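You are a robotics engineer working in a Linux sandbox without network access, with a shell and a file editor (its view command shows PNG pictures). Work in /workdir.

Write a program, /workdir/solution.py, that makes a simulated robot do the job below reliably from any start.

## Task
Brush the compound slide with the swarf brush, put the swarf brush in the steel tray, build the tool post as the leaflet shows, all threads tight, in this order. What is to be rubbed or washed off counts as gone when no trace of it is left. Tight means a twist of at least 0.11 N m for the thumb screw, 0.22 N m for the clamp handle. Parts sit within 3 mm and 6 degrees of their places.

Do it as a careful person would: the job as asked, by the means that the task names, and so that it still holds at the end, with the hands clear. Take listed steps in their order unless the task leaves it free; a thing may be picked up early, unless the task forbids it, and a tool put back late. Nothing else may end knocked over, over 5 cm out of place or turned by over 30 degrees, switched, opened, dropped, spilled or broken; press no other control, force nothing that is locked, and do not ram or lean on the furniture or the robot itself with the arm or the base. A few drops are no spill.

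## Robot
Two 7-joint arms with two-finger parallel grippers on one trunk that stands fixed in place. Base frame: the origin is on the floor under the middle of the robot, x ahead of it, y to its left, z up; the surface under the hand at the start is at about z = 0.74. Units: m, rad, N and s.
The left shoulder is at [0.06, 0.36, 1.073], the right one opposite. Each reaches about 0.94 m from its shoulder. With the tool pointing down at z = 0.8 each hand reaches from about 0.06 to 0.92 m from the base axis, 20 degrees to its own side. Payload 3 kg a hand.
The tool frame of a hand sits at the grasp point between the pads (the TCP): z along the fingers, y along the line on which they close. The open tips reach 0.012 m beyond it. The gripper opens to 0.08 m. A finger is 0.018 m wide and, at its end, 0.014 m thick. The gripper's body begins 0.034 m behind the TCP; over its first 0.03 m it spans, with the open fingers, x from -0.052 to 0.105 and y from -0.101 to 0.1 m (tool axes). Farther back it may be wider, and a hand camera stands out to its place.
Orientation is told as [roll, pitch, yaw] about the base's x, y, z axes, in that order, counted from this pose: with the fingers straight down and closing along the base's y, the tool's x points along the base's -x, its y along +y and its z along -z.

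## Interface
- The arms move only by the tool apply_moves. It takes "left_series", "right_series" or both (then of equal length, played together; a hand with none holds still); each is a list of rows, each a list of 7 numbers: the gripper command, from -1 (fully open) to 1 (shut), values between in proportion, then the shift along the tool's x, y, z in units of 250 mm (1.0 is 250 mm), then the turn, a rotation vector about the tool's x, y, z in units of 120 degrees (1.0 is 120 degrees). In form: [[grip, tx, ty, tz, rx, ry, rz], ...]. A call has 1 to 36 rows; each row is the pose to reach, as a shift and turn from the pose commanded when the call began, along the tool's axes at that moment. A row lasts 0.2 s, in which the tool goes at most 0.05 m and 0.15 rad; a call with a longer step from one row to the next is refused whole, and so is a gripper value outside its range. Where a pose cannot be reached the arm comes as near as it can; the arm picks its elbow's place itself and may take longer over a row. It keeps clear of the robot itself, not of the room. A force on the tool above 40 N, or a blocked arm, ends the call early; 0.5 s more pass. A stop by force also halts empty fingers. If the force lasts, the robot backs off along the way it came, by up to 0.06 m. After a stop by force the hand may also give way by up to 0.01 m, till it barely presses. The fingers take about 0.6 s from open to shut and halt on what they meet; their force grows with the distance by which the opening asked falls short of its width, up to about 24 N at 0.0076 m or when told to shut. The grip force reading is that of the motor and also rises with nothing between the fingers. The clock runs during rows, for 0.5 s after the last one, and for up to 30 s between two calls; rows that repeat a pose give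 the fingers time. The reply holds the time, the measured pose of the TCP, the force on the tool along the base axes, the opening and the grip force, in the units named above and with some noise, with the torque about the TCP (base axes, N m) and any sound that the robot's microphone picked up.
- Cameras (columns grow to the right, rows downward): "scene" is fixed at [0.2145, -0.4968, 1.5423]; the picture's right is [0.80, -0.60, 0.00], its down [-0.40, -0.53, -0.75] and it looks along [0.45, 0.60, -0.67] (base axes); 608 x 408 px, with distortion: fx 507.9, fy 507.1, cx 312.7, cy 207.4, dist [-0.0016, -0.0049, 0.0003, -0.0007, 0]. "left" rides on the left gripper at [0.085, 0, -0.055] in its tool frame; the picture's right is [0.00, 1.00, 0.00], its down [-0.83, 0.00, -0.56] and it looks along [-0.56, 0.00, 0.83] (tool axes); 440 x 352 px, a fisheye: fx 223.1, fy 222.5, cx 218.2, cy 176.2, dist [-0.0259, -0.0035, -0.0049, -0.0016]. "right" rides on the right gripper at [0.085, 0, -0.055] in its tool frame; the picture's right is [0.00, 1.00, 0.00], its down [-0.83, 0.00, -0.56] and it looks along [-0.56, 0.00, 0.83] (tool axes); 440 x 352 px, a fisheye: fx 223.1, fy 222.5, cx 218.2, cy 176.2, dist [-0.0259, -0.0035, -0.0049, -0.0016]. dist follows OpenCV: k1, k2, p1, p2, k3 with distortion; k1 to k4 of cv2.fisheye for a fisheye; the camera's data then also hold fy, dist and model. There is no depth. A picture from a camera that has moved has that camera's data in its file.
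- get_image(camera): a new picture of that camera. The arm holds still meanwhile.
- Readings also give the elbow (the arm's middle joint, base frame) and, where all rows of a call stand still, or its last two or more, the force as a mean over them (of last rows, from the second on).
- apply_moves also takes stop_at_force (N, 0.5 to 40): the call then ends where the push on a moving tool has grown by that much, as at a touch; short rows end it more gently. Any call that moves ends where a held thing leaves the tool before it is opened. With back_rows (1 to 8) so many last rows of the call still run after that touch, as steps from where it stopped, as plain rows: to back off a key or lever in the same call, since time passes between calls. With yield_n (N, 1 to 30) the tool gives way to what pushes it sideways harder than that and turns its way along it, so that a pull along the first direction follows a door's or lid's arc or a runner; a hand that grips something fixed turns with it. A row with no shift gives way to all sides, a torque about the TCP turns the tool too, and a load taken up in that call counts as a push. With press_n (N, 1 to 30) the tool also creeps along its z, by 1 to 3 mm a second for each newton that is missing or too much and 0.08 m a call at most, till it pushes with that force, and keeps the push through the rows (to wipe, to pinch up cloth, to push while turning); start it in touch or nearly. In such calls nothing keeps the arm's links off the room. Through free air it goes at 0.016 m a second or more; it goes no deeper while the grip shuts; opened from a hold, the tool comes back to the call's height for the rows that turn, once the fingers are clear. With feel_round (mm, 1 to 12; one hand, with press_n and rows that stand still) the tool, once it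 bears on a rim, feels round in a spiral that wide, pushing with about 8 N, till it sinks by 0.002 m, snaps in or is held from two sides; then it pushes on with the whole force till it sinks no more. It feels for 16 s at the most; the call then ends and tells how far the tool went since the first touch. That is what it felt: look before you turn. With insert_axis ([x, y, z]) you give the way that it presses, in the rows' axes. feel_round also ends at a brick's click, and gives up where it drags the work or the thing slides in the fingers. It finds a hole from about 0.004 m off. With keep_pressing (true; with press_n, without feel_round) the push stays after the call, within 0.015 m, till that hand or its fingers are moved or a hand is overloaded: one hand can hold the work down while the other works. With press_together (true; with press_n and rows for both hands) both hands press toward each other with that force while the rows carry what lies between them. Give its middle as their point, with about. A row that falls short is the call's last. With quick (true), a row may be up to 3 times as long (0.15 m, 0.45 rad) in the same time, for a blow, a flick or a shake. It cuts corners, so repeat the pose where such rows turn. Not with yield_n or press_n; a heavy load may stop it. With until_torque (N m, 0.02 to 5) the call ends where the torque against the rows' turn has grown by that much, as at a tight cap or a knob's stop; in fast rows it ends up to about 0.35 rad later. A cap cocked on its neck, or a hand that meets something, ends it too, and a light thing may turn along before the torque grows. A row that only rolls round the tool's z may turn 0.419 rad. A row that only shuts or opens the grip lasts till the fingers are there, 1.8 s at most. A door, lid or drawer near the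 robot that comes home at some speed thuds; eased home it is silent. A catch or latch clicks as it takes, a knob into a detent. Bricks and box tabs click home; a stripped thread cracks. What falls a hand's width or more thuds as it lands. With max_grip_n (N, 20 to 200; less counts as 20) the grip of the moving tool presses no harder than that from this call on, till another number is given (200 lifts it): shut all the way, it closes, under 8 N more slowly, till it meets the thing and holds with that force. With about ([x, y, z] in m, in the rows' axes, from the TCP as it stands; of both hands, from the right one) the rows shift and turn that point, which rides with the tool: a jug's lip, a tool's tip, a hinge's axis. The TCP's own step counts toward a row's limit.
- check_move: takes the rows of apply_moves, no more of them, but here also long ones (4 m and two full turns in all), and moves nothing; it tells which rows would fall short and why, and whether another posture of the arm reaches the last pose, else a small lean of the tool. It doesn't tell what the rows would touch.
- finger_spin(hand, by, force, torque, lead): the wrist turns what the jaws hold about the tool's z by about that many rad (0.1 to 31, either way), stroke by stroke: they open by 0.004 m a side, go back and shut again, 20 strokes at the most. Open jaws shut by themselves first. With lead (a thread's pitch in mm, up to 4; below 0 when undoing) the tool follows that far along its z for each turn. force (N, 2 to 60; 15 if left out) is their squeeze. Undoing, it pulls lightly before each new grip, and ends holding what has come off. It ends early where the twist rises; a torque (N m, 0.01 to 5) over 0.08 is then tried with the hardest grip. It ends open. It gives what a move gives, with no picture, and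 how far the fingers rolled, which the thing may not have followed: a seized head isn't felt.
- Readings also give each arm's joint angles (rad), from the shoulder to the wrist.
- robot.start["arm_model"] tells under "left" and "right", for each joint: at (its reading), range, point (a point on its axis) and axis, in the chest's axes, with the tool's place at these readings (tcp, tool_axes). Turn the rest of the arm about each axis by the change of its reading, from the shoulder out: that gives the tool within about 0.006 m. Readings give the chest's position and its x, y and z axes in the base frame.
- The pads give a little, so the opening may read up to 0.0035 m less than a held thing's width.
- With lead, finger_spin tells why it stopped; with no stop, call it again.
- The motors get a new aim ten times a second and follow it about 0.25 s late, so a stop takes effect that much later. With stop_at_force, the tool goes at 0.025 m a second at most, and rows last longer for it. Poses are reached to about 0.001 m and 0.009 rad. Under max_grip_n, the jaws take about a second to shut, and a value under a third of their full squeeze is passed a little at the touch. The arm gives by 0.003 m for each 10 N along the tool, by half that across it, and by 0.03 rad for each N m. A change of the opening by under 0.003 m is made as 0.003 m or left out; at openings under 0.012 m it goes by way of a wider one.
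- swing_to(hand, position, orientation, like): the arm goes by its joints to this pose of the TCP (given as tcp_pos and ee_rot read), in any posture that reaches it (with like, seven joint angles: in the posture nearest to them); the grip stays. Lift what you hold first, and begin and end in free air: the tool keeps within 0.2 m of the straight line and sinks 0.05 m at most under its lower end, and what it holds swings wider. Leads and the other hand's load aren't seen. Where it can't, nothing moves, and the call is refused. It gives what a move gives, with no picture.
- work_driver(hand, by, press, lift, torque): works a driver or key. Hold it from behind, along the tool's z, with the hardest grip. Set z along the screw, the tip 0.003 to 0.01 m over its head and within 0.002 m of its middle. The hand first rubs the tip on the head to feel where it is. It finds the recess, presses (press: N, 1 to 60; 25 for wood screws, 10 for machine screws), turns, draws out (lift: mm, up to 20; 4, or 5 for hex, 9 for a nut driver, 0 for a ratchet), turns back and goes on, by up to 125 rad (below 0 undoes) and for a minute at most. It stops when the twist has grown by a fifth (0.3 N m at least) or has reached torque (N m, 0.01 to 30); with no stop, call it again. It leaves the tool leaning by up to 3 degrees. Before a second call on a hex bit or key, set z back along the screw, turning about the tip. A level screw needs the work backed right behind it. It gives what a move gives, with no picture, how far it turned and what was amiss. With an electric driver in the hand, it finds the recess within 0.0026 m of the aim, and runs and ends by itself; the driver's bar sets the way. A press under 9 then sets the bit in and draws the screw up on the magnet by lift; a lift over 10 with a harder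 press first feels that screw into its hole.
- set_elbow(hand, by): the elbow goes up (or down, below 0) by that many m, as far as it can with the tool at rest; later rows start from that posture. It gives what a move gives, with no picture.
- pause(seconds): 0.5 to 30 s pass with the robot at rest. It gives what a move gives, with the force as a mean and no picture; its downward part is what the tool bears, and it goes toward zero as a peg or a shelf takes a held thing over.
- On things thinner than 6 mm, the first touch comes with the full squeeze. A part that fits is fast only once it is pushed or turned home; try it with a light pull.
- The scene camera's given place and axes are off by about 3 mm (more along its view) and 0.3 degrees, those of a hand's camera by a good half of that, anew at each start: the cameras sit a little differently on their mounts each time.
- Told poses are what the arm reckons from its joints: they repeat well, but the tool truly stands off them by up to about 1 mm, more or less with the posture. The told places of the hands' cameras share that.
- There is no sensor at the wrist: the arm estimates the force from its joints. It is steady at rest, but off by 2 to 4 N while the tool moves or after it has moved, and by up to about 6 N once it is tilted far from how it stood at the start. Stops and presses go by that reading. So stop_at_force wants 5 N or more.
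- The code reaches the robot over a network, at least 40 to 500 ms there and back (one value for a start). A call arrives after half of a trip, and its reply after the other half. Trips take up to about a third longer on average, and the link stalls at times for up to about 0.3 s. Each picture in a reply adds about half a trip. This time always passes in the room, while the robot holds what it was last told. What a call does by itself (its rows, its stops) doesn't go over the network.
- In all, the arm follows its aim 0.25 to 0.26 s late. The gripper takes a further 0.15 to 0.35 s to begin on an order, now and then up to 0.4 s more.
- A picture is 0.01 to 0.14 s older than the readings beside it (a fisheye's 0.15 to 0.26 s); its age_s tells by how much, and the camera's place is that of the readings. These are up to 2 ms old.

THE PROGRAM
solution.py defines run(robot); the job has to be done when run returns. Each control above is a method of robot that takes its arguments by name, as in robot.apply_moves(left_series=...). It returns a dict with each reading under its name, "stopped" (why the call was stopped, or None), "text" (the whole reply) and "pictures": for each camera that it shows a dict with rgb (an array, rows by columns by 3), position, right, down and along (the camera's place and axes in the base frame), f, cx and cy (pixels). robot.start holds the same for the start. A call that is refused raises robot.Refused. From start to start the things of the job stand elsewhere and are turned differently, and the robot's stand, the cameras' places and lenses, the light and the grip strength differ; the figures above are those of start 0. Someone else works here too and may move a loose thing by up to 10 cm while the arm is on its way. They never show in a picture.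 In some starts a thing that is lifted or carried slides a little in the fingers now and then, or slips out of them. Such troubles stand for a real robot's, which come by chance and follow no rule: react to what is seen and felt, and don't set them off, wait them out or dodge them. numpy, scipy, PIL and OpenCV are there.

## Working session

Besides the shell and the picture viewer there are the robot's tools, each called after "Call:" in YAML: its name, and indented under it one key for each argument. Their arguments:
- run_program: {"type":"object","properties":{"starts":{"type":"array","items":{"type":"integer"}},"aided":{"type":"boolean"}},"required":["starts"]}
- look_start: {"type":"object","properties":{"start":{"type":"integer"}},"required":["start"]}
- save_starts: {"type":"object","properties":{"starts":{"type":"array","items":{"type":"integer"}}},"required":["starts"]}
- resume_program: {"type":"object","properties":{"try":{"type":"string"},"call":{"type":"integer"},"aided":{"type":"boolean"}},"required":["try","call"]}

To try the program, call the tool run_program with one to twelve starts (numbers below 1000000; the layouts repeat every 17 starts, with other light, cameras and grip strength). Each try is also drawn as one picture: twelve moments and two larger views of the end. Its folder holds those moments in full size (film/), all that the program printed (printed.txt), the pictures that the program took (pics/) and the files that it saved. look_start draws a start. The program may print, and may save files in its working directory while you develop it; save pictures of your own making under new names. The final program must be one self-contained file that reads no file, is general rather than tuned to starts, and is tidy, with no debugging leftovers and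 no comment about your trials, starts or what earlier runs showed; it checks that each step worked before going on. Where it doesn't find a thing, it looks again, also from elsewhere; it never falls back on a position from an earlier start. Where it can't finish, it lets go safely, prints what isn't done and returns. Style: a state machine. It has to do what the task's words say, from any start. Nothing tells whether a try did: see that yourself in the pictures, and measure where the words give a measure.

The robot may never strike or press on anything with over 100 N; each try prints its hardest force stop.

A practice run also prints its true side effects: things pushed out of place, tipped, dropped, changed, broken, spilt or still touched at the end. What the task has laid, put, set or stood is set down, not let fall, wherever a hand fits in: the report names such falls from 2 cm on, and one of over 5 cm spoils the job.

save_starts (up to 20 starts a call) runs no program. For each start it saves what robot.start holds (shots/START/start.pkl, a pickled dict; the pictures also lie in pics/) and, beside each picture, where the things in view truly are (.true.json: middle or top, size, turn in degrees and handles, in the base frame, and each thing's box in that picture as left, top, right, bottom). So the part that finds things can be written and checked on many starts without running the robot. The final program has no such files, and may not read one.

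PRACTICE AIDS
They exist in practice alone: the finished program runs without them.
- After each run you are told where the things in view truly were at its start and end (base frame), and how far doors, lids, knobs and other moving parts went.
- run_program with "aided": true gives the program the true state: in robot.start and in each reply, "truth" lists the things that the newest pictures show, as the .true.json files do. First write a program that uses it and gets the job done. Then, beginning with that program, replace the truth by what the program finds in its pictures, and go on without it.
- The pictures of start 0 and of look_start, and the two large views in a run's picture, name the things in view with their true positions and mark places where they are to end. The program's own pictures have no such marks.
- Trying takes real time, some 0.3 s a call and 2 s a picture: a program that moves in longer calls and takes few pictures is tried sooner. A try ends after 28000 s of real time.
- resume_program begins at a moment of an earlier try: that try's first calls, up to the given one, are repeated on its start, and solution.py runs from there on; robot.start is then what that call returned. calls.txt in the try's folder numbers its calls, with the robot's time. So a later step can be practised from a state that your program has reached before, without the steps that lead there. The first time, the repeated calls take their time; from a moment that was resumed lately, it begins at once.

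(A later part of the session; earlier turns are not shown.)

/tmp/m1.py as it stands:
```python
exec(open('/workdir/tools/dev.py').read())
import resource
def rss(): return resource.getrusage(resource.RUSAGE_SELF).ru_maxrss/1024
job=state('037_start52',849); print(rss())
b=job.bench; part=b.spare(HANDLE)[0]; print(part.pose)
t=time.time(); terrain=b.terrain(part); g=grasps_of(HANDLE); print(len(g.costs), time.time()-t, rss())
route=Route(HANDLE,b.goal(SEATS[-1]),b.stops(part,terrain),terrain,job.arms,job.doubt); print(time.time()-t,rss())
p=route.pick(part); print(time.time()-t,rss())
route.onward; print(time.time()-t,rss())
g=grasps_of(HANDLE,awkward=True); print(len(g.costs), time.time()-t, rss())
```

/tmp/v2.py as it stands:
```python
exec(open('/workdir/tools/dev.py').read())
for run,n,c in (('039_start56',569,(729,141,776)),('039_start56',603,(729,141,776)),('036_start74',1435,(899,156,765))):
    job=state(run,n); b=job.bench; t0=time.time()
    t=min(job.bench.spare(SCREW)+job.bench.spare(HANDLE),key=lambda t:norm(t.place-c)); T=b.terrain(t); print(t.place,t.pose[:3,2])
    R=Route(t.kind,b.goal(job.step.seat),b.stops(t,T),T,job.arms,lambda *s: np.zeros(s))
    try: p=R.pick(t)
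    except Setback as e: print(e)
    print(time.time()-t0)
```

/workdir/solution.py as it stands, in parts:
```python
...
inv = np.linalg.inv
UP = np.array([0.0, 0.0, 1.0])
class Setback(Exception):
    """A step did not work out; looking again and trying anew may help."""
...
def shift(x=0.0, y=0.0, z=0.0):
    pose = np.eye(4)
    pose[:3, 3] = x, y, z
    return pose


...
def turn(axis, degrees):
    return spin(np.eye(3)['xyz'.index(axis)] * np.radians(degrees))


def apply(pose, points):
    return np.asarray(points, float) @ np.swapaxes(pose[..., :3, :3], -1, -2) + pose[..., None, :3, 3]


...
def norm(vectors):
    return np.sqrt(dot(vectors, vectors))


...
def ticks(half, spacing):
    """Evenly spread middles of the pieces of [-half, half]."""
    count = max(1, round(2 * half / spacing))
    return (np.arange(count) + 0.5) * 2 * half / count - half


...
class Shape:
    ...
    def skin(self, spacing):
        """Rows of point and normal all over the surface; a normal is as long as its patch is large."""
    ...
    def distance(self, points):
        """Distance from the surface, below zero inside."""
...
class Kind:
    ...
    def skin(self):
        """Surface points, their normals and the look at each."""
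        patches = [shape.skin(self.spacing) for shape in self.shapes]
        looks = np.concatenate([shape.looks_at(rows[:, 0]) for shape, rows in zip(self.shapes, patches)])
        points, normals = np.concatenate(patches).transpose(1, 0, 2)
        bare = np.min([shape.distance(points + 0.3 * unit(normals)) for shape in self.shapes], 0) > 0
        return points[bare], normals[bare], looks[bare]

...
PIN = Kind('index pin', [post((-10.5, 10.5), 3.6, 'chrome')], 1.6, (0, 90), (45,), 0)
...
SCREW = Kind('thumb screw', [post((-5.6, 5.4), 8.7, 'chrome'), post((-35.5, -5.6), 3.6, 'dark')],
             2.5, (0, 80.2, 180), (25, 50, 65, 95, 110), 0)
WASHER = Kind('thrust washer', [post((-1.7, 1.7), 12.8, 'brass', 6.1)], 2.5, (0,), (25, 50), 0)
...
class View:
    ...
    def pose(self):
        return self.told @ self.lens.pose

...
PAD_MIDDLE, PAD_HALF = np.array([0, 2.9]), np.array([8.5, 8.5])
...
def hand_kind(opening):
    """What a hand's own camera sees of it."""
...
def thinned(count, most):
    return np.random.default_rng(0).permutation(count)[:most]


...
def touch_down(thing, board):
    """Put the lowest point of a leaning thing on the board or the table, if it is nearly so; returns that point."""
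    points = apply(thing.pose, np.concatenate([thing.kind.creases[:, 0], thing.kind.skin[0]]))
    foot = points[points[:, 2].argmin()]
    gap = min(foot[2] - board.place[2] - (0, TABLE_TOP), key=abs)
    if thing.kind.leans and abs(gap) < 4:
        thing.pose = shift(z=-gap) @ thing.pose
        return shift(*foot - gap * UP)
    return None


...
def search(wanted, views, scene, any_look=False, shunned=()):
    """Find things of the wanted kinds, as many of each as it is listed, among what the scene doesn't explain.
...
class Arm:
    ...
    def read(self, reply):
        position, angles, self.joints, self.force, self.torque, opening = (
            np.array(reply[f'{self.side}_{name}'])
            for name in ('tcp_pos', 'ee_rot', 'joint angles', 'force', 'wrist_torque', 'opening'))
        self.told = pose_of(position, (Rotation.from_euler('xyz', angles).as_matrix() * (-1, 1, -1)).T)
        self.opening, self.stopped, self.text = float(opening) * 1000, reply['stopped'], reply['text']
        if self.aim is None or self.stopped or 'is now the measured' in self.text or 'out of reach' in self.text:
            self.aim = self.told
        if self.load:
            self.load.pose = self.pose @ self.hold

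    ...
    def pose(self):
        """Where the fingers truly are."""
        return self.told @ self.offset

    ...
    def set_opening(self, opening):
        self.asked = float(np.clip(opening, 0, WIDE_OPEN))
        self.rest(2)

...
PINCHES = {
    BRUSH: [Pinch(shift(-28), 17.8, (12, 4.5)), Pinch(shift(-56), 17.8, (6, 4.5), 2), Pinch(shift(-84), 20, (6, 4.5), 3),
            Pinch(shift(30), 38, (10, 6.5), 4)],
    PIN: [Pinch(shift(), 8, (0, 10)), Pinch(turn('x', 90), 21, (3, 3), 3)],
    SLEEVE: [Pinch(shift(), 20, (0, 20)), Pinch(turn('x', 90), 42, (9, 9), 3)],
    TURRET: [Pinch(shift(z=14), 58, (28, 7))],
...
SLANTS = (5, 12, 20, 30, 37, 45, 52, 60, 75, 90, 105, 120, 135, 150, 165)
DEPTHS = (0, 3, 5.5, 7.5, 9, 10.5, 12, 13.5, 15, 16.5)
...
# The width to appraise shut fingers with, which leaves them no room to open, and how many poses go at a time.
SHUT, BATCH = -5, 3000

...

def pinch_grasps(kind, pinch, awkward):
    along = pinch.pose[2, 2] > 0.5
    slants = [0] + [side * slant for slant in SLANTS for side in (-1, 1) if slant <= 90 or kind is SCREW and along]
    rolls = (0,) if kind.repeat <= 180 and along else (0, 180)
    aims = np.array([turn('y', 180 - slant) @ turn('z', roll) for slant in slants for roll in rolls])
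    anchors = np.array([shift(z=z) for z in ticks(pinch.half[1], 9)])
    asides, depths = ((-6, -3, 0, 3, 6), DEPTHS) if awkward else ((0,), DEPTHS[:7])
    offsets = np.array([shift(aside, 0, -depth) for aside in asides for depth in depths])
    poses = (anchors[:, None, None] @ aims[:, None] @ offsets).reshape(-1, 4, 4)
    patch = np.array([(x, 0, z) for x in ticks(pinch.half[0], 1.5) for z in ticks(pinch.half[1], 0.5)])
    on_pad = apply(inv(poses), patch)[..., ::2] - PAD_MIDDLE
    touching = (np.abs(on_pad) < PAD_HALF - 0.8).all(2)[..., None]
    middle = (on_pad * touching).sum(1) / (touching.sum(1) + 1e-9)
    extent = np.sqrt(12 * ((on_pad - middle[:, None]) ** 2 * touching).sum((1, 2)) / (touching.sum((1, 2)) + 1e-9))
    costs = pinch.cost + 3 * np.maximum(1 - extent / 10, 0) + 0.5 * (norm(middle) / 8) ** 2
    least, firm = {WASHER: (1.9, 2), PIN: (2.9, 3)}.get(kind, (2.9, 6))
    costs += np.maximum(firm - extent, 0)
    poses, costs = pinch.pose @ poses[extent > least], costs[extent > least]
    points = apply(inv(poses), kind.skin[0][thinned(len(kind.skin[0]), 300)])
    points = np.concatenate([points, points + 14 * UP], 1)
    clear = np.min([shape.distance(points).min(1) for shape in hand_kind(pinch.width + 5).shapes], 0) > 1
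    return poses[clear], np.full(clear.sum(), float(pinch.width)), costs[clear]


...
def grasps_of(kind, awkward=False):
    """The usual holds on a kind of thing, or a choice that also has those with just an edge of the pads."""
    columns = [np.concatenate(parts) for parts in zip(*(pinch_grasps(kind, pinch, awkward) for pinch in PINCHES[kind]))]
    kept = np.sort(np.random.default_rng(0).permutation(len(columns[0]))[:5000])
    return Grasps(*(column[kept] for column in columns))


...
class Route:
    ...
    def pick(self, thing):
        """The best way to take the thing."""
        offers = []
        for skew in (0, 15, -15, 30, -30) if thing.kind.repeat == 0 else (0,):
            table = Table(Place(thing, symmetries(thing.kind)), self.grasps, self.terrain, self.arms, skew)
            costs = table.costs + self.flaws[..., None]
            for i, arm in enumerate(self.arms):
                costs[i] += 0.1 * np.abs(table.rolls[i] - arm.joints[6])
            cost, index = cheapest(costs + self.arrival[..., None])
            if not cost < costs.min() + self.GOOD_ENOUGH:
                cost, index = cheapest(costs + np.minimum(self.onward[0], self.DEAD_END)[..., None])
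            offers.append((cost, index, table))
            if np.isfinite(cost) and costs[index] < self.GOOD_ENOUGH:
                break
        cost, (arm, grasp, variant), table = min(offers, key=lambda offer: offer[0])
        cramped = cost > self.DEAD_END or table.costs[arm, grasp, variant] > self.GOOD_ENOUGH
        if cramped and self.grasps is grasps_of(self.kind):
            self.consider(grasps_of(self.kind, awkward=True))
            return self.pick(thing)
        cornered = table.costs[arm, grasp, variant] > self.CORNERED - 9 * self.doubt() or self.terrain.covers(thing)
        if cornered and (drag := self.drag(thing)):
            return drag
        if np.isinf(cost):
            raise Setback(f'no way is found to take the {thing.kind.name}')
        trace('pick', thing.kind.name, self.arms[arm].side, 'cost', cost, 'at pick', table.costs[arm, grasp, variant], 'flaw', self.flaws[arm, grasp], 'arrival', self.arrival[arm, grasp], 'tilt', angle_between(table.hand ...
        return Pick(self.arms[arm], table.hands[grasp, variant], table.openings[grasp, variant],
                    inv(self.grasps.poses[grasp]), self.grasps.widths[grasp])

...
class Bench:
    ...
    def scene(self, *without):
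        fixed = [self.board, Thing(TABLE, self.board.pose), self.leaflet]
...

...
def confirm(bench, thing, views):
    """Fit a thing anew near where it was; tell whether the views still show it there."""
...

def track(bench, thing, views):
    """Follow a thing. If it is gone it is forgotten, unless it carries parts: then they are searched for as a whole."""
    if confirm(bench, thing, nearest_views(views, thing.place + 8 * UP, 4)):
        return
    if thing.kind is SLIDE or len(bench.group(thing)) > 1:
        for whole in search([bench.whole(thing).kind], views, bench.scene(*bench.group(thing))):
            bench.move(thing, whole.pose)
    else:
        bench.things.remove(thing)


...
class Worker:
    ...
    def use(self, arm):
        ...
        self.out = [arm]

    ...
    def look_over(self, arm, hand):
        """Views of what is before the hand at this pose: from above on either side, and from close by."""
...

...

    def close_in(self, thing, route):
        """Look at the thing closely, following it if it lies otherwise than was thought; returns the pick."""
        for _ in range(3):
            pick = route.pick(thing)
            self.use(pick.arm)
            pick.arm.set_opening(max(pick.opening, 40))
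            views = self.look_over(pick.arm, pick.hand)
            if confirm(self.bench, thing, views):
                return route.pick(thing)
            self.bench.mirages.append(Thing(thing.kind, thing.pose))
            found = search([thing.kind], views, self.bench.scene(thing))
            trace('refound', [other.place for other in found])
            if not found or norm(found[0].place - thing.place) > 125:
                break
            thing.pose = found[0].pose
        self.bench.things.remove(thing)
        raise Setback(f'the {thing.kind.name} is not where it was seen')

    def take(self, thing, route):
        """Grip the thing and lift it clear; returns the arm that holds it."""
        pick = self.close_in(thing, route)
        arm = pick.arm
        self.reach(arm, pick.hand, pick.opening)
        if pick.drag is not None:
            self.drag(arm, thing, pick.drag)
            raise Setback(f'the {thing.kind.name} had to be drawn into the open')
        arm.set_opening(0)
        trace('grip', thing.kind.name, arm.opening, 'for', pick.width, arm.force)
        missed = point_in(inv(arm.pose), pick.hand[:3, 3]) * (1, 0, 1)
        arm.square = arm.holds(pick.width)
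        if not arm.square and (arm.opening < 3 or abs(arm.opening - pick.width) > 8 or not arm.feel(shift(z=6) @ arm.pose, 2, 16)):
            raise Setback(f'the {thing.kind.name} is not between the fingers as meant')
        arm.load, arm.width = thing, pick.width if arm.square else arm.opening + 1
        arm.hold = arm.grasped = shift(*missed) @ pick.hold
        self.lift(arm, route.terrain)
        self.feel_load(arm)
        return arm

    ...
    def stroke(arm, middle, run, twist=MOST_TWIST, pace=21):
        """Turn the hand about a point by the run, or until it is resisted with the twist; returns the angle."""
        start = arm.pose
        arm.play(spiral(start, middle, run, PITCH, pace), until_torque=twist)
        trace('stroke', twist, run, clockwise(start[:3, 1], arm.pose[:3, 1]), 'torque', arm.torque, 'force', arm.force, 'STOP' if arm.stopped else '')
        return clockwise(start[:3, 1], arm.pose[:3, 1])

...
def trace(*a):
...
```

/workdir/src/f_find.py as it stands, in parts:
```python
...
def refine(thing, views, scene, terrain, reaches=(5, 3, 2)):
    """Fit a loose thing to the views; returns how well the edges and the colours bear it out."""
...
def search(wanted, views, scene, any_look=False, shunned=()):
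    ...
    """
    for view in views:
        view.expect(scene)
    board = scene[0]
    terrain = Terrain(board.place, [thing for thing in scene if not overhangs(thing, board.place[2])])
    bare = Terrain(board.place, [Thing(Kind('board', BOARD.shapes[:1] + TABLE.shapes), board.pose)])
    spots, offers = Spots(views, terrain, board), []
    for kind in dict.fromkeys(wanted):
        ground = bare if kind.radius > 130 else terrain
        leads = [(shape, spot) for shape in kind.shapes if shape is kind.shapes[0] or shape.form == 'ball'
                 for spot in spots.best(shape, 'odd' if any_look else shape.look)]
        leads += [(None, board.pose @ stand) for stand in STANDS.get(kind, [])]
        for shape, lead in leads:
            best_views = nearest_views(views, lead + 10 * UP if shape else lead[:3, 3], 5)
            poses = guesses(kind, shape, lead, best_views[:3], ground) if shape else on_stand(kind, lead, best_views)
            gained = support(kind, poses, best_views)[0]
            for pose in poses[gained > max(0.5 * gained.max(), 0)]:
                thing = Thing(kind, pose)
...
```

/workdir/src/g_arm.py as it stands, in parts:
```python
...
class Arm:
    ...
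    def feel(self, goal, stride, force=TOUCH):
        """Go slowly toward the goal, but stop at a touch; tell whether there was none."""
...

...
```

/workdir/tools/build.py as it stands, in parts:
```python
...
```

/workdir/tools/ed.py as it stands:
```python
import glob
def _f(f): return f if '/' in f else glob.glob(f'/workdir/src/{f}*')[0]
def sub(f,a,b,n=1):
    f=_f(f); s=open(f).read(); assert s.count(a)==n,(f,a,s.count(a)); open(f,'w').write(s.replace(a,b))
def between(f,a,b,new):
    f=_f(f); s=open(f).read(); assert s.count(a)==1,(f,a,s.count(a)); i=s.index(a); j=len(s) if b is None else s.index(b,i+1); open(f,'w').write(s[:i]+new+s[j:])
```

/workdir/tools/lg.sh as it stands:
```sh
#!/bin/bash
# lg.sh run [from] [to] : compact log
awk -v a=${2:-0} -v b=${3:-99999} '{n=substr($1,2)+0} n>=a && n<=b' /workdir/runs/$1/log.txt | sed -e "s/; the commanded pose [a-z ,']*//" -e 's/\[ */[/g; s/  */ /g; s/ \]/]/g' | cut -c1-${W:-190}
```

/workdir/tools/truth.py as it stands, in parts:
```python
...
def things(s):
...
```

```bash
cd /workdir; W=200 tools/lg.sh 040_start56 | grep -e screw -e drag -e found -e ==== -e reached -e '!!' | head -50
```

```text
[527 0s] ==== ORIENT thumb screw real 0s
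[527 0s] ==== RECOVER thumb screw real 0s
[529 1199s] ==== SURVEY thumb screw real 2s
[562 1262s] confirm thumb screw 0.64 0.44 [-0.09 0.15 -0. -0.05 0.02 -1.16]
[562 1262s] truth thumb screw err [0.3 0.3 0.] tilt 80/80 yaw -179/58.0 z 0.747 
[562 1262s] confirm thumb screw 0.57 0.24 [-0.8 1.7 0.11 -2.58 0.14 -0.92]
[562 1262s] truth thumb screw err [-6.5 1.4 -0.2] tilt 10/22 yaw 11/-151.0 z 0.776 
[562 1262s] found 15 missing []
[562 1262s] ==== SECURE thumb screw real 55s
[562 1262s] drag 0.89 ('left', array([708., 146., 817.]), array([-0.25, -0.07, -0.97]), array([0.26, -0.97, 0.]), array([-27., 18., 0.]))
[569 1302s] confirm thumb screw 0.41 -0.36 [1.91 3.43 -0.01 0.1 0.12 0.03]
[569 1302s] truth thumb screw err [-4.6 4.9 -0.2] tilt 10/22 yaw 11/-151.0 z 0.776 
[569 1302s] refound [array([727.44, 127.22, 779.57])]
[569 1302s] drag inf ('left', array([727., 105., 787.]), array([0.87, 0. , -0.5]), array([0., 1., 0.]), array([-27., -18., -0.]))
[569 1302s] SETBACK no way is found to take the thumb screw
[569 1302s] ==== RECOVER thumb screw real 117s
[571 1311s] ==== SURVEY thumb screw real 123s
[603 1373s] confirm thumb screw 0.6 0.44 [0. -0.58 0. 0.03 -0.01 0.76]
[603 1373s] truth thumb screw err [0.4 -0.1 0.] tilt 80/80 yaw -178/58.0 z 0.747 
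[603 1373s] confirm thumb screw 0.56 0.16 [0.62 2.4 -0.98 -1.53 -2.6 7.51]
[603 1373s] truth thumb screw err [3.4 -22.8 -6.1] tilt 54/22 yaw 115/-151.0 z 0.776 
[603 1373s] found 15 missing []
[603 1373s] ==== SECURE thumb screw real 174s
[603 1373s] drag inf ('left', array([732., 101., 782.]), array([0.87, 0. , -0.5]), array([0., 1., 0.]), array([-31., -6., -0.]))
[603 1373s] SETBACK no way is found to take the thumb screw
[603 1373s] ==== RECOVER thumb screw real 194s
[605 1400s] ==== SURVEY thumb screw real 210s
[636 1458s] confirm thumb screw 0.6 0.45 [0.07 0.47 0. 0.03 -0.02 0.51]
[636 1458s] truth thumb screw err [0.5 0.4 0.] tilt 80/80 yaw -178/58.0 z 0.747 
[636 1458s] confirm thumb screw 0.47 0.09 [-0.64 1.07 -0.55 -1.16 -0.72 0.56]
[636 1458s] truth thumb screw err [3. -21.8 -6.4] tilt 56/22 yaw 116/-151.0 z 0.776 
[636 1458s] found 15 missing []
[636 1458s] ==== SECURE thumb screw real 268s
[636 1458s] drag 1.47 ('left', array([706., 146., 817.]), array([-0.22, -0.13, -0.97]), array([0.5 , -0.87, 0.]), array([-27., 18., 0.]))
[645 1502s] confirm thumb screw 0.43 -0.22 [0.09 0.89 -0.52 -9.49 -9.91 -7.34]
[645 1502s] truth thumb screw err [-2.3 -1.3 -0.3] tilt 17/22 yaw -135/-151.0 z 0.776 
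[645 1502s] refound [array([725.95, 112.57, 765.27])]
[645 1502s] drag inf ('left', array([722., 113., 795.]), array([0.87, 0. , -0.5]), array([0., 1., 0.]), array([-31., 6., 0.]))
[645 1502s] pick thumb screw left cost 21.51 at pick 5.84 flaw 8.28 arrival inf tilt 33.48 grasp [-19.63 -1.53 0.] [0.94 -0.34 -0.] 12.0 24.8
[652 1520s] confirm thumb screw 0.35 -0.04 [-2.43 -1.96 -0.7 1.19 -1.04 -15.38]
[652 1520s] truth thumb screw err [-3.5 -15.7 -14.] tilt 80/22 yaw -134/-151.0 z 0.776 
[652 1520s] refound [array([732.11, 136.19, 789.21])]
[652 1520s] drag 3.1 ('left', array([721., 143., 819.]), array([0.35, 0.61, -0.71]), array([0.87, -0.5 , 0.]), array([-31., 6., 0.]))
[661 1541s] confirm thumb screw 0.69 0.32 [0.23 -0.23 1.08 -8.54 3.17 3.83]
[661 1541s] truth thumb screw err [2. -1.6 -0.2] tilt 14/22 yaw -66/-151.0 z 0.776 
[661 1541s] drag 3.54 ('left', array([720., 142., 819.]), array([0.35, 0.61, -0.71]), array([0.87, -0.5 , 0.]), array([-31., 6., 0.]))
[665 1553s] reached [-0.02 0.3 0.26]
[667 1561s] dragged None [-31. 6.2 -0.4] [2.9 1.4 -0.4]
[669 1563s] SETBACK the thumb screw had to be drawn into the open
[669 1563s] ==== RECOVER thumb screw real 404s
```

```bash
cd /workdir; export OMP_NUM_THREADS=1 OPENBLAS_NUM_THREADS=1; python3 - <<'E'
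exec(open('tools/ed.py').read())
between('k','    def close_in(self, thing, route):','    def take(self','''    def close_in(self, thing, route):
        """Look at the thing closely, following it if it lies otherwise than was thought; returns the pick."""
        views, sure = [], False
        while (pick := route.pick(thing)) and not sure and len(views) < 9:
            self.use(pick.arm)
            pick.arm.set_opening(max(pick.opening, 40))
            views += self.look_over(pick.arm, pick.hand)
            sure = confirm(self.bench, thing, views[-3:])
            if not sure and not find_nearby(self.bench, thing, views):
                break
        if pick and sure:
            return pick
        self.bench.things.remove(thing)
        self.bench.mirages.append(thing)
        raise Setback(f'the {thing.kind.name} ' + ('is not where it was seen' if pick else 'cannot be got at'))

''')
sub('j','''def track(bench, thing, views):''','''def find_nearby(bench, thing, views):
    """Search for a thing round where it was thought to be; tell whether it is found."""
    found = search([thing.kind], views, bench.scene(thing))
    trace('refound', [other.place for other in found])
    if not found or norm(found[0].place - thing.place) > 125:
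        return False
    thing.pose = found[0].pose
    return True


def track(bench, thing, views):''')
sub('h','''            raise Setback(f'no way is found to take the {thing.kind.name}')
''','''            return None
''')
sub('h','"""The best way to take the thing."""','"""The best way, if there is any, to take the thing."""')
E
sed -i "s/for run,n,c in .*/for run,n,c in (('040_start56',701,(729,141,776)),):/" /tmp/v2.py; ls runs/040_start56/state*|tail -1; python3 /tmp/v2.py
python3 tools/build.py final; python3 tools/lint.py; grep -n 'trace\|seen(\|offered\|enter(' solution.py
```

```text
runs/040_start56/state0701.pkl
[693.52 130.66 764.59] [-0.87 -0.46  0.17]
pick thumb screw left cost 4.91 at pick 2.81 flaw 0.17 arrival 1.78 tilt 20.22 grasp [6.5  0.   3.75] [-0.87  0.   -0.5 ] 18.0 34.7
3.491471290588379
2530 lines
undefined names set()
unknown attrs {'swing_to', 'apply_moves', 'get_image', 'Refused', 'uniform'}
unused {'tighten', 'torque', 'clamp', 'finish', 'stow', '__str__', 'recover', 'secure', '_', 'inspect', 'screw_in', 'run_down', 'survey', 'orient'}
long lines [137, 131]
```

```bash
cd /workdir; export OMP_NUM_THREADS=1 OPENBLAS_NUM_THREADS=1; awk 'length>130' solution.py; python3 - <<'E'
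exec(open('tools/ed.py').read())
sub('h',"-5, 3000","-5, 1200")
sub('g','''        position, angles, self.joints, self.force, self.torque, opening = (
            np.array(reply[f'{self.side}_{name}'])
            for name in ('tcp_pos', 'ee_rot', 'joint angles', 'force', 'wrist_torque', 'opening'))
''','''        position, angles, self.joints, self.force, opening = (
            np.array(reply[f'{self.side}_{name}']) for name in ('tcp_pos', 'ee_rot', 'joint angles', 'force', 'opening'))
''')
sub('k',"'torque', arm.torque, ","")
between('h','def pinch_grasps','@cache','''def pinch_poses(kind, pinch, awkward):
    """Poses of the hand in the pinch's frame, in one stack for each way that it may point."""
    along = pinch.pose[2, 2] > 0.5
    slants = [0] + [side * slant for slant in SLANTS for side in (-1, 1) if slant <= 90 or kind is SCREW and along]
    rolls = (0,) if kind.repeat <= 180 and along else (0, 180)
    anchors = np.array([shift(z=z) for z in ticks(pinch.half[1], 9)])
    asides, depths = ((-6, -3, 0, 3, 6), DEPTHS) if awkward else ((0,), DEPTHS[:7])
    offsets = np.array([shift(aside, 0, -depth) for aside in asides for depth in depths])
    return [np.concatenate(anchors[:, None] @ turn('y', 180 - slant) @ turn('z', roll) @ offsets)
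            for slant in slants for roll in rolls]


def pinch_grasps(kind, pinch, poses):
    """Those of the poses at which the pads get a hold and the hand is clear of the thing, with widths and costs."""
    patch = np.array([(x, 0, z) for x in ticks(pinch.half[0], 1.5) for z in ticks(pinch.half[1], 0.5)])
    on_pad = apply(inv(poses), patch)[..., ::2] - PAD_MIDDLE
    touching = (np.abs(on_pad) < PAD_HALF - 0.8).all(2)[..., None]
    middle = (on_pad * touching).sum(1) / (touching.sum(1) + 1e-9)
    extent = np.sqrt(12 * ((on_pad - middle[:, None]) ** 2 * touching).sum((1, 2)) / (touching.sum((1, 2)) + 1e-9))
    costs = pinch.cost + 3 * np.maximum(1 - extent / 10, 0) + 0.5 * (norm(middle) / 8) ** 2
    least, firm = {WASHER: (1.9, 2), PIN: (2.9, 3)}.get(kind, (2.9, 6))
    costs += np.maximum(firm - extent, 0)
    poses, costs = pinch.pose @ poses[extent > least], costs[extent > least]
    points = apply(inv(poses), kind.skin[0][thinned(len(kind.skin[0]), 300)])
    points = np.concatenate([points, points + 14 * UP], 1)
    clear = np.min([shape.distance(points).min(1) for shape in hand_kind(pinch.width + 5).shapes], 0) > 1
    return poses[clear], np.full(clear.sum(), float(pinch.width)), costs[clear]


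''')
sub('h','''    columns = [np.concatenate(parts) for parts in zip(*(pinch_grasps(kind, pinch, awkward) for pinch in PINCHES[kind]))]
''','''    stacks = [pinch_grasps(kind, pinch, poses) for pinch in PINCHES[kind] for poses in pinch_poses(kind, pinch, awkward)]
    columns = [np.concatenate(parts) for parts in zip(*stacks)]
''')
E
python3 /tmp/m1.py; python3 - <<'E'
exec(open('/workdir/tools/dev.py').read())
for k in PINCHES: print(k.name,len(grasps_of(k).costs),len(grasps_of(k,awkward=True).costs))
E
```

```text
                outlined, gained, share = refine(thing, best_views, scene, terrain, (14, 9, 5, 3, 2) if kind.radius > 100 else (5, 3, 2))
        if not arm.square and (arm.opening < 3 or abs(arm.opening - pick.width) > 8 or not arm.feel(shift(z=6) @ arm.pose, 2, 16)):
94.36328125
[[   0.98   -0.      0.17  767.64]
 [   0.      1.     -0.   -160.72]
 [  -0.17    0.      0.98  775.08]
 [   0.      0.      0.      1.  ]]
4050 2.609128952026367 105.5625
12.285794973373413 262.1796875
pick clamp handle right cost 3.33 at pick 0.2 flaw 0.04 arrival 3.0 tilt 20.0 grasp [-3.75  0.   10.75] [ 0.5   0.   -0.87] 28.0 41.1
12.591385841369629 262.1796875
23.531798362731934 262.1796875
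5000 38.69637584686279 262.1796875
swarf brush 803 5000
index pin 576 3035
centre sleeve 1139 5000
tool turret 294 2020
red tool 672 4872
blue tool 672 4872
thumb screw 747 3897
thrust washer 126 630
spacing collar 857 5000
clamp handle 4050 5000
lever of the clamp handle 1306 5000
```

```bash
cd /workdir; python3 - <<'E'
exec(open('tools/ed.py').read())
sub('f',"refine(thing, best_views, scene, terrain, (14, 9, 5, 3, 2) if kind.radius > 100 else (5, 3, 2))","refine(thing, best_views, scene, terrain, reaches)")
sub('f',"        ground = bare if kind.radius > 130 else terrain\n","        ground, reaches = bare if kind.radius > 130 else terrain, (14, 9, 5, 3, 2) if kind.radius > 100 else (5, 3, 2)\n")
sub('k','''        if not arm.square and (arm.opening < 3 or abs(arm.opening - pick.width) > 8 or not arm.feel(shift(z=6) @ arm.pose, 2, 16)):
''','''        askew = arm.opening > 3 and abs(arm.opening - pick.width) < 8
        if not (arm.square or askew and arm.feel(shift(z=6) @ arm.pose, 2, 16)):
''')
E
python3 tools/build.py final; python3 tools/lint.py
```

```text
2536 lines
undefined names set()
unknown attrs {'Refused', 'get_image', 'swing_to', 'apply_moves', 'uniform'}
unused {'finish', 'survey', 'run_down', 'inspect', 'tighten', 'secure', 'screw_in', '__str__', 'recover', 'orient', '_', 'clamp', 'stow'}
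long lines []
```

Call:
run_program:
  starts: [58,59,60,61,62,63,64,66]

```text
start 58: the program ran to its end; ended at 2072 s after 851 calls; force stops 0; side effects: none; picture: runs/041_start58/film.png
truly, at the start (base frame, m): swarf brush middle [0.66, 0.3, 0.768], turned -90.0 degrees; compound slide middle [0.77, 0.074, 0.803], turned -90.0 degrees; post tray top [0.745, 0.437, 0.759], turned -90.0 degrees; index pin middle [0.849, 0.16, 0.765], turned 104.0 degrees; centre sleeve middle [0.757, -0.262, 0.761], turned 4.0 degrees; tool turret middle [0.822, 0.267, 0.776], turned 87.0 degrees; blue turning tool middle [0.783, 0.347, 0.768], turned -90.0 degrees; red turning tool middle [0.782, -0.085, 0.768], turned 90.0 degrees; thrust washer middle [0.66, -0.143, 0.764], turned -90.0 degrees; spacing collar middle [0.621, -0.228, 0.762], turned 20.0 degrees; thumb screw middle [0.843, 0.029, 0.762], turned -50.0 degrees; thumb screw middle [0.597, 0.314, 0.755], turned 164.0 degrees; thumb screw middle [0.576, 0.09, 0.747], turned 152.0 degrees; thumb screw middle [0.617, 0.006, 0.762], turned 104.0 degrees; clamp handle middle [0.815, -0.246, 0.761], turned 122.0 degrees
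truly, at the end (base frame, m): swarf brush middle [0.717, 0.437, 0.766], turned 1.0 degrees; compound slide middle [0.77, 0.074, 0.803], turned -90.0 degrees; post tray top [0.745, 0.437, 0.759], turned -90.0 degrees; tool turret middle [0.77, 0.135, 0.802], turned 90.0 degrees; blue turning tool middle [0.773, 0.158, 0.798], turned -90.0 degrees; red turning tool middle [0.766, 0.112, 0.798], turned 89.0 degrees; spacing collar middle [0.77, 0.135, 0.834], turned 53.0 degrees; thumb screw middle [0.792, 0.113, 0.825], turned 98.0 degrees; thumb screw middle [0.747, 0.113, 0.825], turned -153.0 degrees; thumb screw middle [0.792, 0.158, 0.825], turned -14.0 degrees; thumb screw middle [0.747, 0.158, 0.825], turned 79.0 degrees; clamp handle middle [0.755, 0.164, 0.868], turned 117.0 degrees; steel tray middle [0.745, 0.437, 0.764], turned -90.0 degrees
truly, parts that move: green brush bristles turns from 0 (shut) to 50 (open) degrees: 0.6 at the start, -19 to 0.6 on the way, 0.5 at the end
The job is done.

start 59: the program ran to its end; ended at 2436 s after 1016 calls; force stops 0; side effects: none; picture: runs/041_start59/film.png
truly, at the start (base frame, m): swarf brush middle [0.66, 0.3, 0.768], turned -90.0 degrees; compound slide middle [0.77, 0.074, 0.803], turned -90.0 degrees; post tray top [0.745, 0.437, 0.759], turned -90.0 degrees; index pin middle [0.748, -0.122, 0.765], turned -149.0 degrees; centre sleeve middle [0.58, -0.197, 0.75], turned -90.0 degrees; tool turret middle [0.813, 0.269, 0.776], turned 171.0 degrees; blue turning tool middle [0.783, 0.347, 0.768], turned -90.0 degrees; red turning tool middle [0.782, -0.085, 0.768], turned 90.0 degrees; thrust washer middle [0.66, -0.143, 0.764], turned -90.0 degrees; spacing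 collar middle [0.624, 0.025, 0.762], turned -83.0 degrees; thumb screw middle [0.868, -0.081, 0.762], turned 24.0 degrees; thumb screw middle [0.597, 0.363, 0.756], turned 163.0 degrees; thumb screw middle [0.577, 0.253, 0.747], turned 57.0 degrees; thumb screw middle [0.829, 0.007, 0.762], turned 42.0 degrees; clamp handle middle [0.8, -0.16, 0.781], turned 0.0 degrees
truly, at the end (base frame, m): swarf brush middle [0.716, 0.436, 0.766], turned 0.0 degrees; compound slide middle [0.769, 0.074, 0.803], turned -90.0 degrees; post tray top [0.745, 0.436, 0.759], turned -90.0 degrees; tool turret middle [0.769, 0.136, 0.802], turned -180.0 degrees; blue turning tool middle [0.773, 0.158, 0.798], turned -90.0 degrees; red turning tool middle [0.768, 0.112, 0.798], turned 85.0 degrees; spacing collar middle [0.77, 0.135, 0.834], turned -75.0 degrees; thumb screw middle [0.792, 0.113, 0.825], turned -145.0 degrees; thumb screw middle [0.747, 0.113, 0.825], turned 103.0 degrees; thumb screw middle [0.747, 0.158, 0.825], turned 142.0 degrees; clamp handle middle [0.75, 0.109, 0.868], turned -127.0 degrees; steel tray middle [0.745, 0.436, 0.764], turned -90.0 degrees
truly, parts that move: green brush bristles turns from 0 (shut) to 50 (open) degrees: 0.6 at the start, -17.4 to 0.6 on the way, 0.5 at the end
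fit: the right arm was held up: stopped in row 6 (right hand): the held thing left the tool; the commanded pose is now the measured one
fit: the right arm was held up: stopped in row 13 (right hand): the held thing left the tool; the commanded pose is now the measured one
The job is done.

start 60: the program ran to its end; ended at 3257 s after 1152 calls; force stops 0; side effects: none; picture: runs/041_start60/film.png
truly, at the start (base frame, m): swarf brush middle [0.66, 0.2, 0.768], turned -90.0 degrees; compound slide middle [0.77, -0.026, 0.803], turned -90.0 degrees; post tray top [0.745, 0.337, 0.759], turned -90.0 degrees; index pin middle [0.843, -0.322, 0.765], turned 153.0 degrees; centre sleeve middle [0.875, -0.291, 0.776], turned 111.0 degrees; tool turret middle [0.775, 0.16, 0.776], turned -90.0 degrees; blue turning tool middle [0.783, 0.247, 0.768], turned -90.0 degrees; red turning tool middle [0.782, -0.185, 0.768], turned 90.0 degrees; thrust washer middle [0.66, -0.243, 0.764], turned -90.0 degrees; spacing collar middle [0.759, -0.357, 0.753], turned -125.0 degrees; thumb screw middle [0.573, 0.012, 0.747], turned 169.0 degrees; thumb screw middle [0.625, -0.155, 0.762], turned -156.0 degrees; thumb screw middle [0.679, -0.177, 0.762], turned -165.0 degrees; thumb screw middle [0.839, 0.143, 0.762], turned -56.0 degrees; clamp handle middle [0.8, -0.26, 0.781], turned 0.0 degrees
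truly, at the end (base frame, m): swarf brush middle [0.717, 0.337, 0.766], turned 0.0 degrees; compound slide middle [0.769, -0.026, 0.803], turned -90.0 degrees; post tray top [0.745, 0.336, 0.759], turned -90.0 degrees; tool turret middle [0.769, 0.034, 0.802], turned -91.0 degrees; blue turning tool middle [0.773, 0.056, 0.798], turned -92.0 degrees; red turning tool middle [0.763, 0.011, 0.798], turned 84.0 degrees; spacing collar middle [0.77, 0.035, 0.834], turned 115.0 degrees; thumb screw middle [0.792, 0.011, 0.825], turned 103.0 degrees; thumb screw middle [0.747, 0.012, 0.825], turned -143.0 degrees; thumb screw middle [0.747, 0.057, 0.825], turned 91.0 degrees; clamp handle middle [0.799, 0.05, 0.868], turned 28.0 degrees; steel tray middle [0.745, 0.336, 0.764], turned -90.0 degrees
truly, parts that move: green brush bristles turns from 0 (shut) to 50 (open) degrees: 0.6 at the start, -17.7 to 0.6 on the way, 0.5 at the end
fit: the thumb screw has given way in the fingers
fit: the spacing collar does not find its way in
Not done: keep the red tool in its place

start 61: the program ran to its end; ended at 2339 s after 904 calls; force stops 0; side effects: none; picture: runs/041_start61/film.png
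truly, at the start (base frame, m): swarf brush middle [0.66, 0.3, 0.768], turned -90.0 degrees; compound slide middle [0.77, 0.074, 0.803], turned -90.0 degrees; post tray top [0.745, 0.437, 0.759], turned -90.0 degrees; index pin middle [0.62, 0.201, 0.765], turned -140.0 degrees; centre sleeve middle [0.792, -0.241, 0.776], turned 86.0 degrees; tool turret middle [0.845, 0.282, 0.776], turned 5.0 degrees; blue turning tool middle [0.783, 0.347, 0.768], turned -90.0 degrees; red turning tool middle [0.782, -0.085, 0.768], turned 90.0 degrees; thrust washer middle [0.66, -0.143, 0.764], turned -90.0 degrees; spacing collar middle [0.62, -0.037, 0.762], turned 103.0 degrees; thumb screw middle [0.836, 0.003, 0.762], turned -8.0 degrees; thumb screw middle [0.749, -0.053, 0.762], turned 149.0 degrees; thumb screw middle [0.727, 0.275, 0.762], turned 95.0 degrees; thumb screw middle [0.717, -0.143, 0.762], turned 131.0 degrees; clamp handle middle [0.8, -0.16, 0.781], turned 0.0 degrees
truly, at the end (base frame, m): swarf brush middle [0.718, 0.437, 0.766], turned -1.0 degrees; compound slide middle [0.77, 0.074, 0.803], turned -90.0 degrees; post tray top [0.745, 0.437, 0.759], turned -90.0 degrees; tool turret middle [0.769, 0.135, 0.802], turned 0.0 degrees; blue turning tool middle [0.772, 0.157, 0.798], turned -90.0 degrees; red turning tool middle [0.766, 0.112, 0.798], turned 91.0 degrees; spacing collar middle [0.77, 0.134, 0.834], turned 125.0 degrees; thumb screw middle [0.747, 0.112, 0.825], turned 171.0 degrees; thumb screw middle [0.747, 0.157, 0.825], turned 155.0 degrees; thumb screw middle [0.792, 0.157, 0.825], turned -5.0 degrees; thumb screw middle [0.792, 0.112, 0.825], turned 154.0 degrees; clamp handle middle [0.803, 0.14, 0.868], turned 10.0 degrees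; steel tray middle [0.745, 0.437, 0.764], turned -90.0 degrees
truly, parts that move: green brush bristles turns from 0 (shut) to 50 (open) degrees: 0.6 at the start, -18.5 to 0.6 on the way, 0.5 at the end
The job is done.

start 62: the program ran to its end; ended at 1962 s after 803 calls; force stops 0; side effects: none; picture: runs/041_start62/film.png
truly, at the start (base frame, m): swarf brush middle [0.66, 0.15, 0.768], turned -90.0 degrees; compound slide middle [0.77, -0.076, 0.803], turned -90.0 degrees; post tray top [0.745, 0.287, 0.759], turned -90.0 degrees; index pin middle [0.607, 0.037, 0.765], turned 22.0 degrees; centre sleeve middle [0.606, -0.378, 0.776], turned 134.0 degrees; tool turret middle [0.849, 0.101, 0.776], turned -142.0 degrees; blue turning tool middle [0.783, 0.197, 0.768], turned -90.0 degrees; red turning tool middle [0.782, -0.235, 0.768], turned 90.0 degrees; thrust washer middle [0.66, -0.293, 0.764], turned -90.0 degrees; spacing collar middle [0.573, -0.147, 0.747], turned -24.0 degrees; thumb screw middle [0.85, -0.111, 0.762], turned -25.0 degrees; thumb screw middle [0.609, -0.288, 0.761], turned -166.0 degrees; thumb screw middle [0.799, -0.291, 0.762], turned 153.0 degrees; thumb screw middle [0.686, -0.196, 0.762], turned 19.0 degrees; clamp handle middle [0.796, -0.404, 0.76], turned 165.0 degrees; steel tray middle [0.745, 0.287, 0.764], turned -90.0 degrees
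truly, at the end (base frame, m): swarf brush middle [0.716, 0.286, 0.766], turned 0.0 degrees; compound slide middle [0.77, -0.075, 0.803], turned -90.0 degrees; post tray top [0.745, 0.287, 0.759], turned -90.0 degrees; centre sleeve middle [0.77, -0.015, 0.802], turned 149.0 degrees; tool turret middle [0.771, -0.014, 0.802], turned 173.0 degrees; blue turning tool middle [0.777, 0.007, 0.798], turned -97.0 degrees; red turning tool middle [0.765, -0.036, 0.798], turned 83.0 degrees; thrust washer middle [0.771, -0.015, 0.825], turned 67.0 degrees; spacing collar middle [0.771, -0.015, 0.834], turned -18.0 degrees; thumb screw middle [0.796, 0.005, 0.825], turned -139.0 degrees; thumb screw middle [0.746, -0.034, 0.825], turned -151.0 degrees; thumb screw middle [0.751, 0.011, 0.825], turned 100.0 degrees; thumb screw middle [0.791, -0.039, 0.825], turned 178.0 degrees; clamp handle middle [0.739, -0.004, 0.868], turned 161.0 degrees
truly, parts that move: green brush bristles turns from 0 (shut) to 50 (open) degrees: 0.6 at the start, -17.6 to 0.6 on the way, 0.5 at the end
Not done: keep the tool turret in its place

start 63: the program ran to its end; ended at 2433 s after 1001 calls; force stops 0; side effects: none; picture: runs/041_start63/film.png
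truly, at the start (base frame, m): swarf brush middle [0.66, 0.201, 0.768], turned -90.0 degrees; compound slide middle [0.77, -0.026, 0.803], turned -90.0 degrees; post tray top [0.745, 0.337, 0.759], turned -90.0 degrees; index pin middle [0.684, -0.193, 0.765], turned 108.0 degrees; centre sleeve middle [0.622, 0.07, 0.776], turned 160.0 degrees; tool turret middle [0.84, 0.181, 0.776], turned -54.0 degrees; blue turning tool middle [0.783, 0.247, 0.768], turned -90.0 degrees; red turning tool middle [0.782, -0.185, 0.768], turned 90.0 degrees; thrust washer middle [0.66, -0.243, 0.764], turned -90.0 degrees; spacing collar middle [0.592, -0.168, 0.747], turned 166.0 degrees; thumb screw middle [0.615, 0.031, 0.762], turned -139.0 degrees; thumb screw middle [0.596, 0.179, 0.756], turned 159.0 degrees; thumb screw middle [0.614, -0.132, 0.761], turned -166.0 degrees; thumb screw middle [0.708, -0.24, 0.762], turned 27.0 degrees; clamp handle middle [0.8, -0.26, 0.781], turned 0.0 degrees; green brush bristles middle [0.66, 0.099, 0.769], turned to 0.6 degrees (shut 0.0, open 50.0)
truly, at the end (base frame, m): swarf brush middle [0.715, 0.337, 0.766], turned 0.0 degrees; compound slide middle [0.77, -0.025, 0.803], turned -90.0 degrees; post tray top [0.745, 0.337, 0.759], turned -90.0 degrees; tool turret middle [0.771, 0.036, 0.802], turned -90.0 degrees; blue turning tool middle [0.773, 0.059, 0.798], turned -89.0 degrees; red turning tool middle [0.768, 0.012, 0.798], turned 89.0 degrees; spacing collar middle [0.771, 0.035, 0.834], turned 162.0 degrees; thumb screw middle [0.794, 0.013, 0.825], turned -115.0 degrees; thumb screw middle [0.749, 0.014, 0.825], turned 164.0 degrees; thumb screw middle [0.749, 0.059, 0.825], turned 149.0 degrees; clamp handle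 middle [0.803, 0.042, 0.868], turned 11.0 degrees; steel tray middle [0.745, 0.337, 0.764], turned -90.0 degrees
truly, parts that move: green brush bristles turns from 0 (shut) to 50 (open) degrees: 0.6 at the start, -16.5 to 0.6 on the way, 0.5 at the end
fit: the tool turret is no longer where it was
fit: the tool turret is no longer where it was
The job is done.

start 64: the program ran to its end; ended at 2521 s after 1017 calls; force stops 0; side effects: none; picture: runs/041_start64/film.png
truly, at the start (base frame, m): swarf brush middle [0.66, 0.25, 0.768], turned -90.0 degrees; compound slide middle [0.77, 0.024, 0.803], turned -90.0 degrees; post tray top [0.745, 0.387, 0.759], turned -90.0 degrees; index pin middle [0.629, 0.124, 0.765], turned -40.0 degrees; centre sleeve middle [0.688, -0.293, 0.776], turned -72.0 degrees; tool turret middle [0.58, 0.014, 0.77], turned -111.0 degrees; blue turning tool middle [0.783, 0.297, 0.768], turned -90.0 degrees; red turning tool middle [0.782, -0.135, 0.768], turned 90.0 degrees; thrust washer middle [0.66, -0.193, 0.764], turned -90.0 degrees; spacing collar middle [0.879, -0.225, 0.762], turned 154.0 degrees; thumb screw middle [0.669, -0.125, 0.762], turned -147.0 degrees; thumb screw middle [0.871, -0.077, 0.762], turned -85.0 degrees; thumb screw middle [0.735, 0.23, 0.762], turned -158.0 degrees; thumb screw middle [0.589, 0.239, 0.747], turned -170.0 degrees; clamp handle middle [0.594, -0.164, 0.759], turned 79.0 degrees
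truly, at the end (base frame, m): swarf brush middle [0.715, 0.388, 0.766], turned 0.0 degrees; compound slide middle [0.769, 0.024, 0.803], turned -90.0 degrees; post tray top [0.745, 0.387, 0.759], turned -90.0 degrees; tool turret middle [0.77, 0.084, 0.802], turned -93.0 degrees; blue turning tool middle [0.774, 0.106, 0.798], turned -94.0 degrees; red turning tool middle [0.765, 0.062, 0.798], turned 87.0 degrees; spacing collar middle [0.77, 0.085, 0.834], turned 140.0 degrees; thumb screw middle [0.791, 0.06, 0.825], turned -125.0 degrees; thumb screw middle [0.793, 0.105, 0.825], turned -170.0 degrees; thumb screw middle [0.749, 0.108, 0.825], turned 35.0 degrees; thumb screw middle [0.746, 0.063, 0.825], turned 27.0 degrees; clamp handle middle [0.743, 0.104, 0.868], turned 145.0 degrees; steel tray middle [0.745, 0.387, 0.764], turned -90.0 degrees
truly, parts that move: green brush bristles turns from 0 (shut) to 50 (open) degrees: 0.6 at the start, -18.8 to 0.6 on the way, 0.5 at the end
brush: the left arm was held up: stopped in row 5 (left hand): the held thing left the tool; the commanded pose is now the measured one
brush: the left arm was held up: stopped in row 7 (left hand): the held thing left the tool; the commanded pose is now the measured one
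fit: the right arm was held up: stopped in row 5 (right hand): the held thing left the tool; the commanded pose is now the measured one
The job is done.

start 66: the program ran to its end; ended at 2230 s after 898 calls; force stops 0; side effects: none; picture: runs/041_start66/film.png
truly, at the start (base frame, m): swarf brush middle [0.66, 0.25, 0.768], turned -90.0 degrees; compound slide middle [0.77, 0.024, 0.803], turned -90.0 degrees; post tray top [0.745, 0.387, 0.759], turned -90.0 degrees; index pin middle [0.615, -0.263, 0.765], turned 137.0 degrees; centre sleeve middle [0.816, -0.288, 0.776], turned 109.0 degrees; tool turret middle [0.736, 0.205, 0.776], turned 10.0 degrees; blue turning tool middle [0.783, 0.297, 0.768], turned -90.0 degrees; red turning tool middle [0.782, -0.135, 0.768], turned 90.0 degrees; thrust washer middle [0.66, -0.193, 0.764], turned -90.0 degrees; spacing collar middle [0.711, -0.331, 0.747], turned 110.0 degrees; thumb screw middle [0.824, -0.2, 0.762], turned -163.0 degrees; thumb screw middle [0.843, 0.195, 0.762], turned -31.0 degrees; thumb screw middle [0.599, 0.106, 0.756], turned 154.0 degrees; thumb screw middle [0.715, -0.23, 0.762], turned -27.0 degrees; clamp handle middle [0.595, -0.046, 0.759], turned 78.0 degrees; green brush bristles middle [0.66, 0.149, 0.769], turned to 0.6 degrees (shut 0.0, open 50.0)
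truly, at the end (base frame, m): swarf brush middle [0.717, 0.387, 0.766], turned 0.0 degrees; compound slide middle [0.769, 0.024, 0.803], turned -90.0 degrees; post tray top [0.745, 0.387, 0.759], turned -90.0 degrees; tool turret middle [0.769, 0.086, 0.802], turned 0.0 degrees; blue turning tool middle [0.772, 0.108, 0.798], turned -89.0 degrees; red turning tool middle [0.767, 0.062, 0.798], turned 90.0 degrees; spacing collar middle [0.769, 0.085, 0.834], turned -128.0 degrees; thumb screw middle [0.746, 0.108, 0.825], turned 150.0 degrees; thumb screw middle [0.747, 0.063, 0.825], turned -95.0 degrees; thumb screw middle [0.791, 0.108, 0.825], turned 119.0 degrees; thumb screw middle [0.792, 0.063, 0.825], turned -128.0 degrees; clamp handle middle [0.746, 0.109, 0.868], turned 134.0 degrees; steel tray middle [0.745, 0.387, 0.764], turned -90.0 degrees
truly, parts that move: green brush bristles turns from 0 (shut) to 50 (open) degrees: 0.6 at the start, -18.6 to 0.6 on the way, 0.5 at the end
fit: the left arm was held up: stopped in row 8 (left hand): the held thing left the tool; the commanded pose is now the measured one
The job is done.
```

```bash
cd /workdir; cp solution.py /tmp/final_041.py; ls runs/041_start62; ls runs/041_start62/pics | tail -6; ls runs/041_start62/pics | wc -l; ls runs/041_start62/film; cat runs/041_start62/pics/$(ls runs/041_start62/pics | grep json | tail -1) | head -c 900; cat tools/walk.py
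```

```text
calls.txt
film
film.png
pics
printed.txt
solution.py
861_right.json
861_right.png
863_right.json
863_right.png
865_right.json
865_right.png
272
00_0s.png
01_52s.png
02_125s.png
03_210s.png
04_329s.png
05_457s.png
06_713s.png
07_927s.png
08_1144s.png
09_1406s.png
10_1645s.png
11_1962s.png
{"position": [0.6716, -0.1366, 0.9662], "right": [-0.5705, 0.8213, -0.0018], "down": [0.6769, 0.4714, 0.5654], "along": [0.4652, 0.3214, -0.8248], "f": 223.1, "cx": 218.2, "cy": 176.2, "fy": 222.5, "dist": [-0.0259, -0.0035, -0.0049, -0.0016], "model": "fisheye", "age_s": 0.245}"""walk.py run... : true poses of the tools in the turret's frame, whenever they change"""
import sys, pickle, re, numpy as np
for run in sys.argv[1:]:
    states = [(int(m[1]), m[2]) for m in re.finditer(r'\[(\d+) \S+ ==== (.*?) real', open(f'/workdir/runs/{run}/log.txt').read())]
    f = open(f'/workdir/runs/{run}/views.pkl', 'rb'); last = None; print('==', run); rows = {}
    while True:
        try: v = pickle.load(f)
        except EOFError: break
        T = {x['name']: x for x in v['truth'] or []}
        if not all(k in T for k in ('tool turret', 'red turning tool', 'blue turning tool')) or T['blue turning tool']['centre'][2] != 0.798: continue
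        t = T['tool turret']; out = []
        ref = T.get('compound slide', {'yaw': np.nan})['yaw']
        b = T['blue turning tool']; a0 = b['yaw'] + (t['yaw'] - b['yaw'] + 45) % 90 - 45; a = np.radians(a0 + 90)
        for k in ('red turning tool', 'blue turning tool'):
            d = (np.array(T[k]['centre']) - t['centre'])[:2] * 1000
            out += [abs(d @ (np.cos(a), np.sin(a))) - 3, abs(d @ (-np.sin(a), np.cos(a))) - 22.5, (T[k]['yaw'] - t['yaw'] + 45) % 90 - 45]
        s = [s for s in states if s[0] < v['n']][-1]
        rows[s] = f"red along {out[0]:.1f} out {out[1]:.1f} yaw {out[2]:.0f} | blue {out[3]:.1f} {out[4]:.1f} {out[5]:.0f} | turret {(t['yaw'] - ref + 45) % 90 - 45:.0f}"
    for s, r in rows.items(): print(s[0], s[1][:22].ljust(22), r)
```

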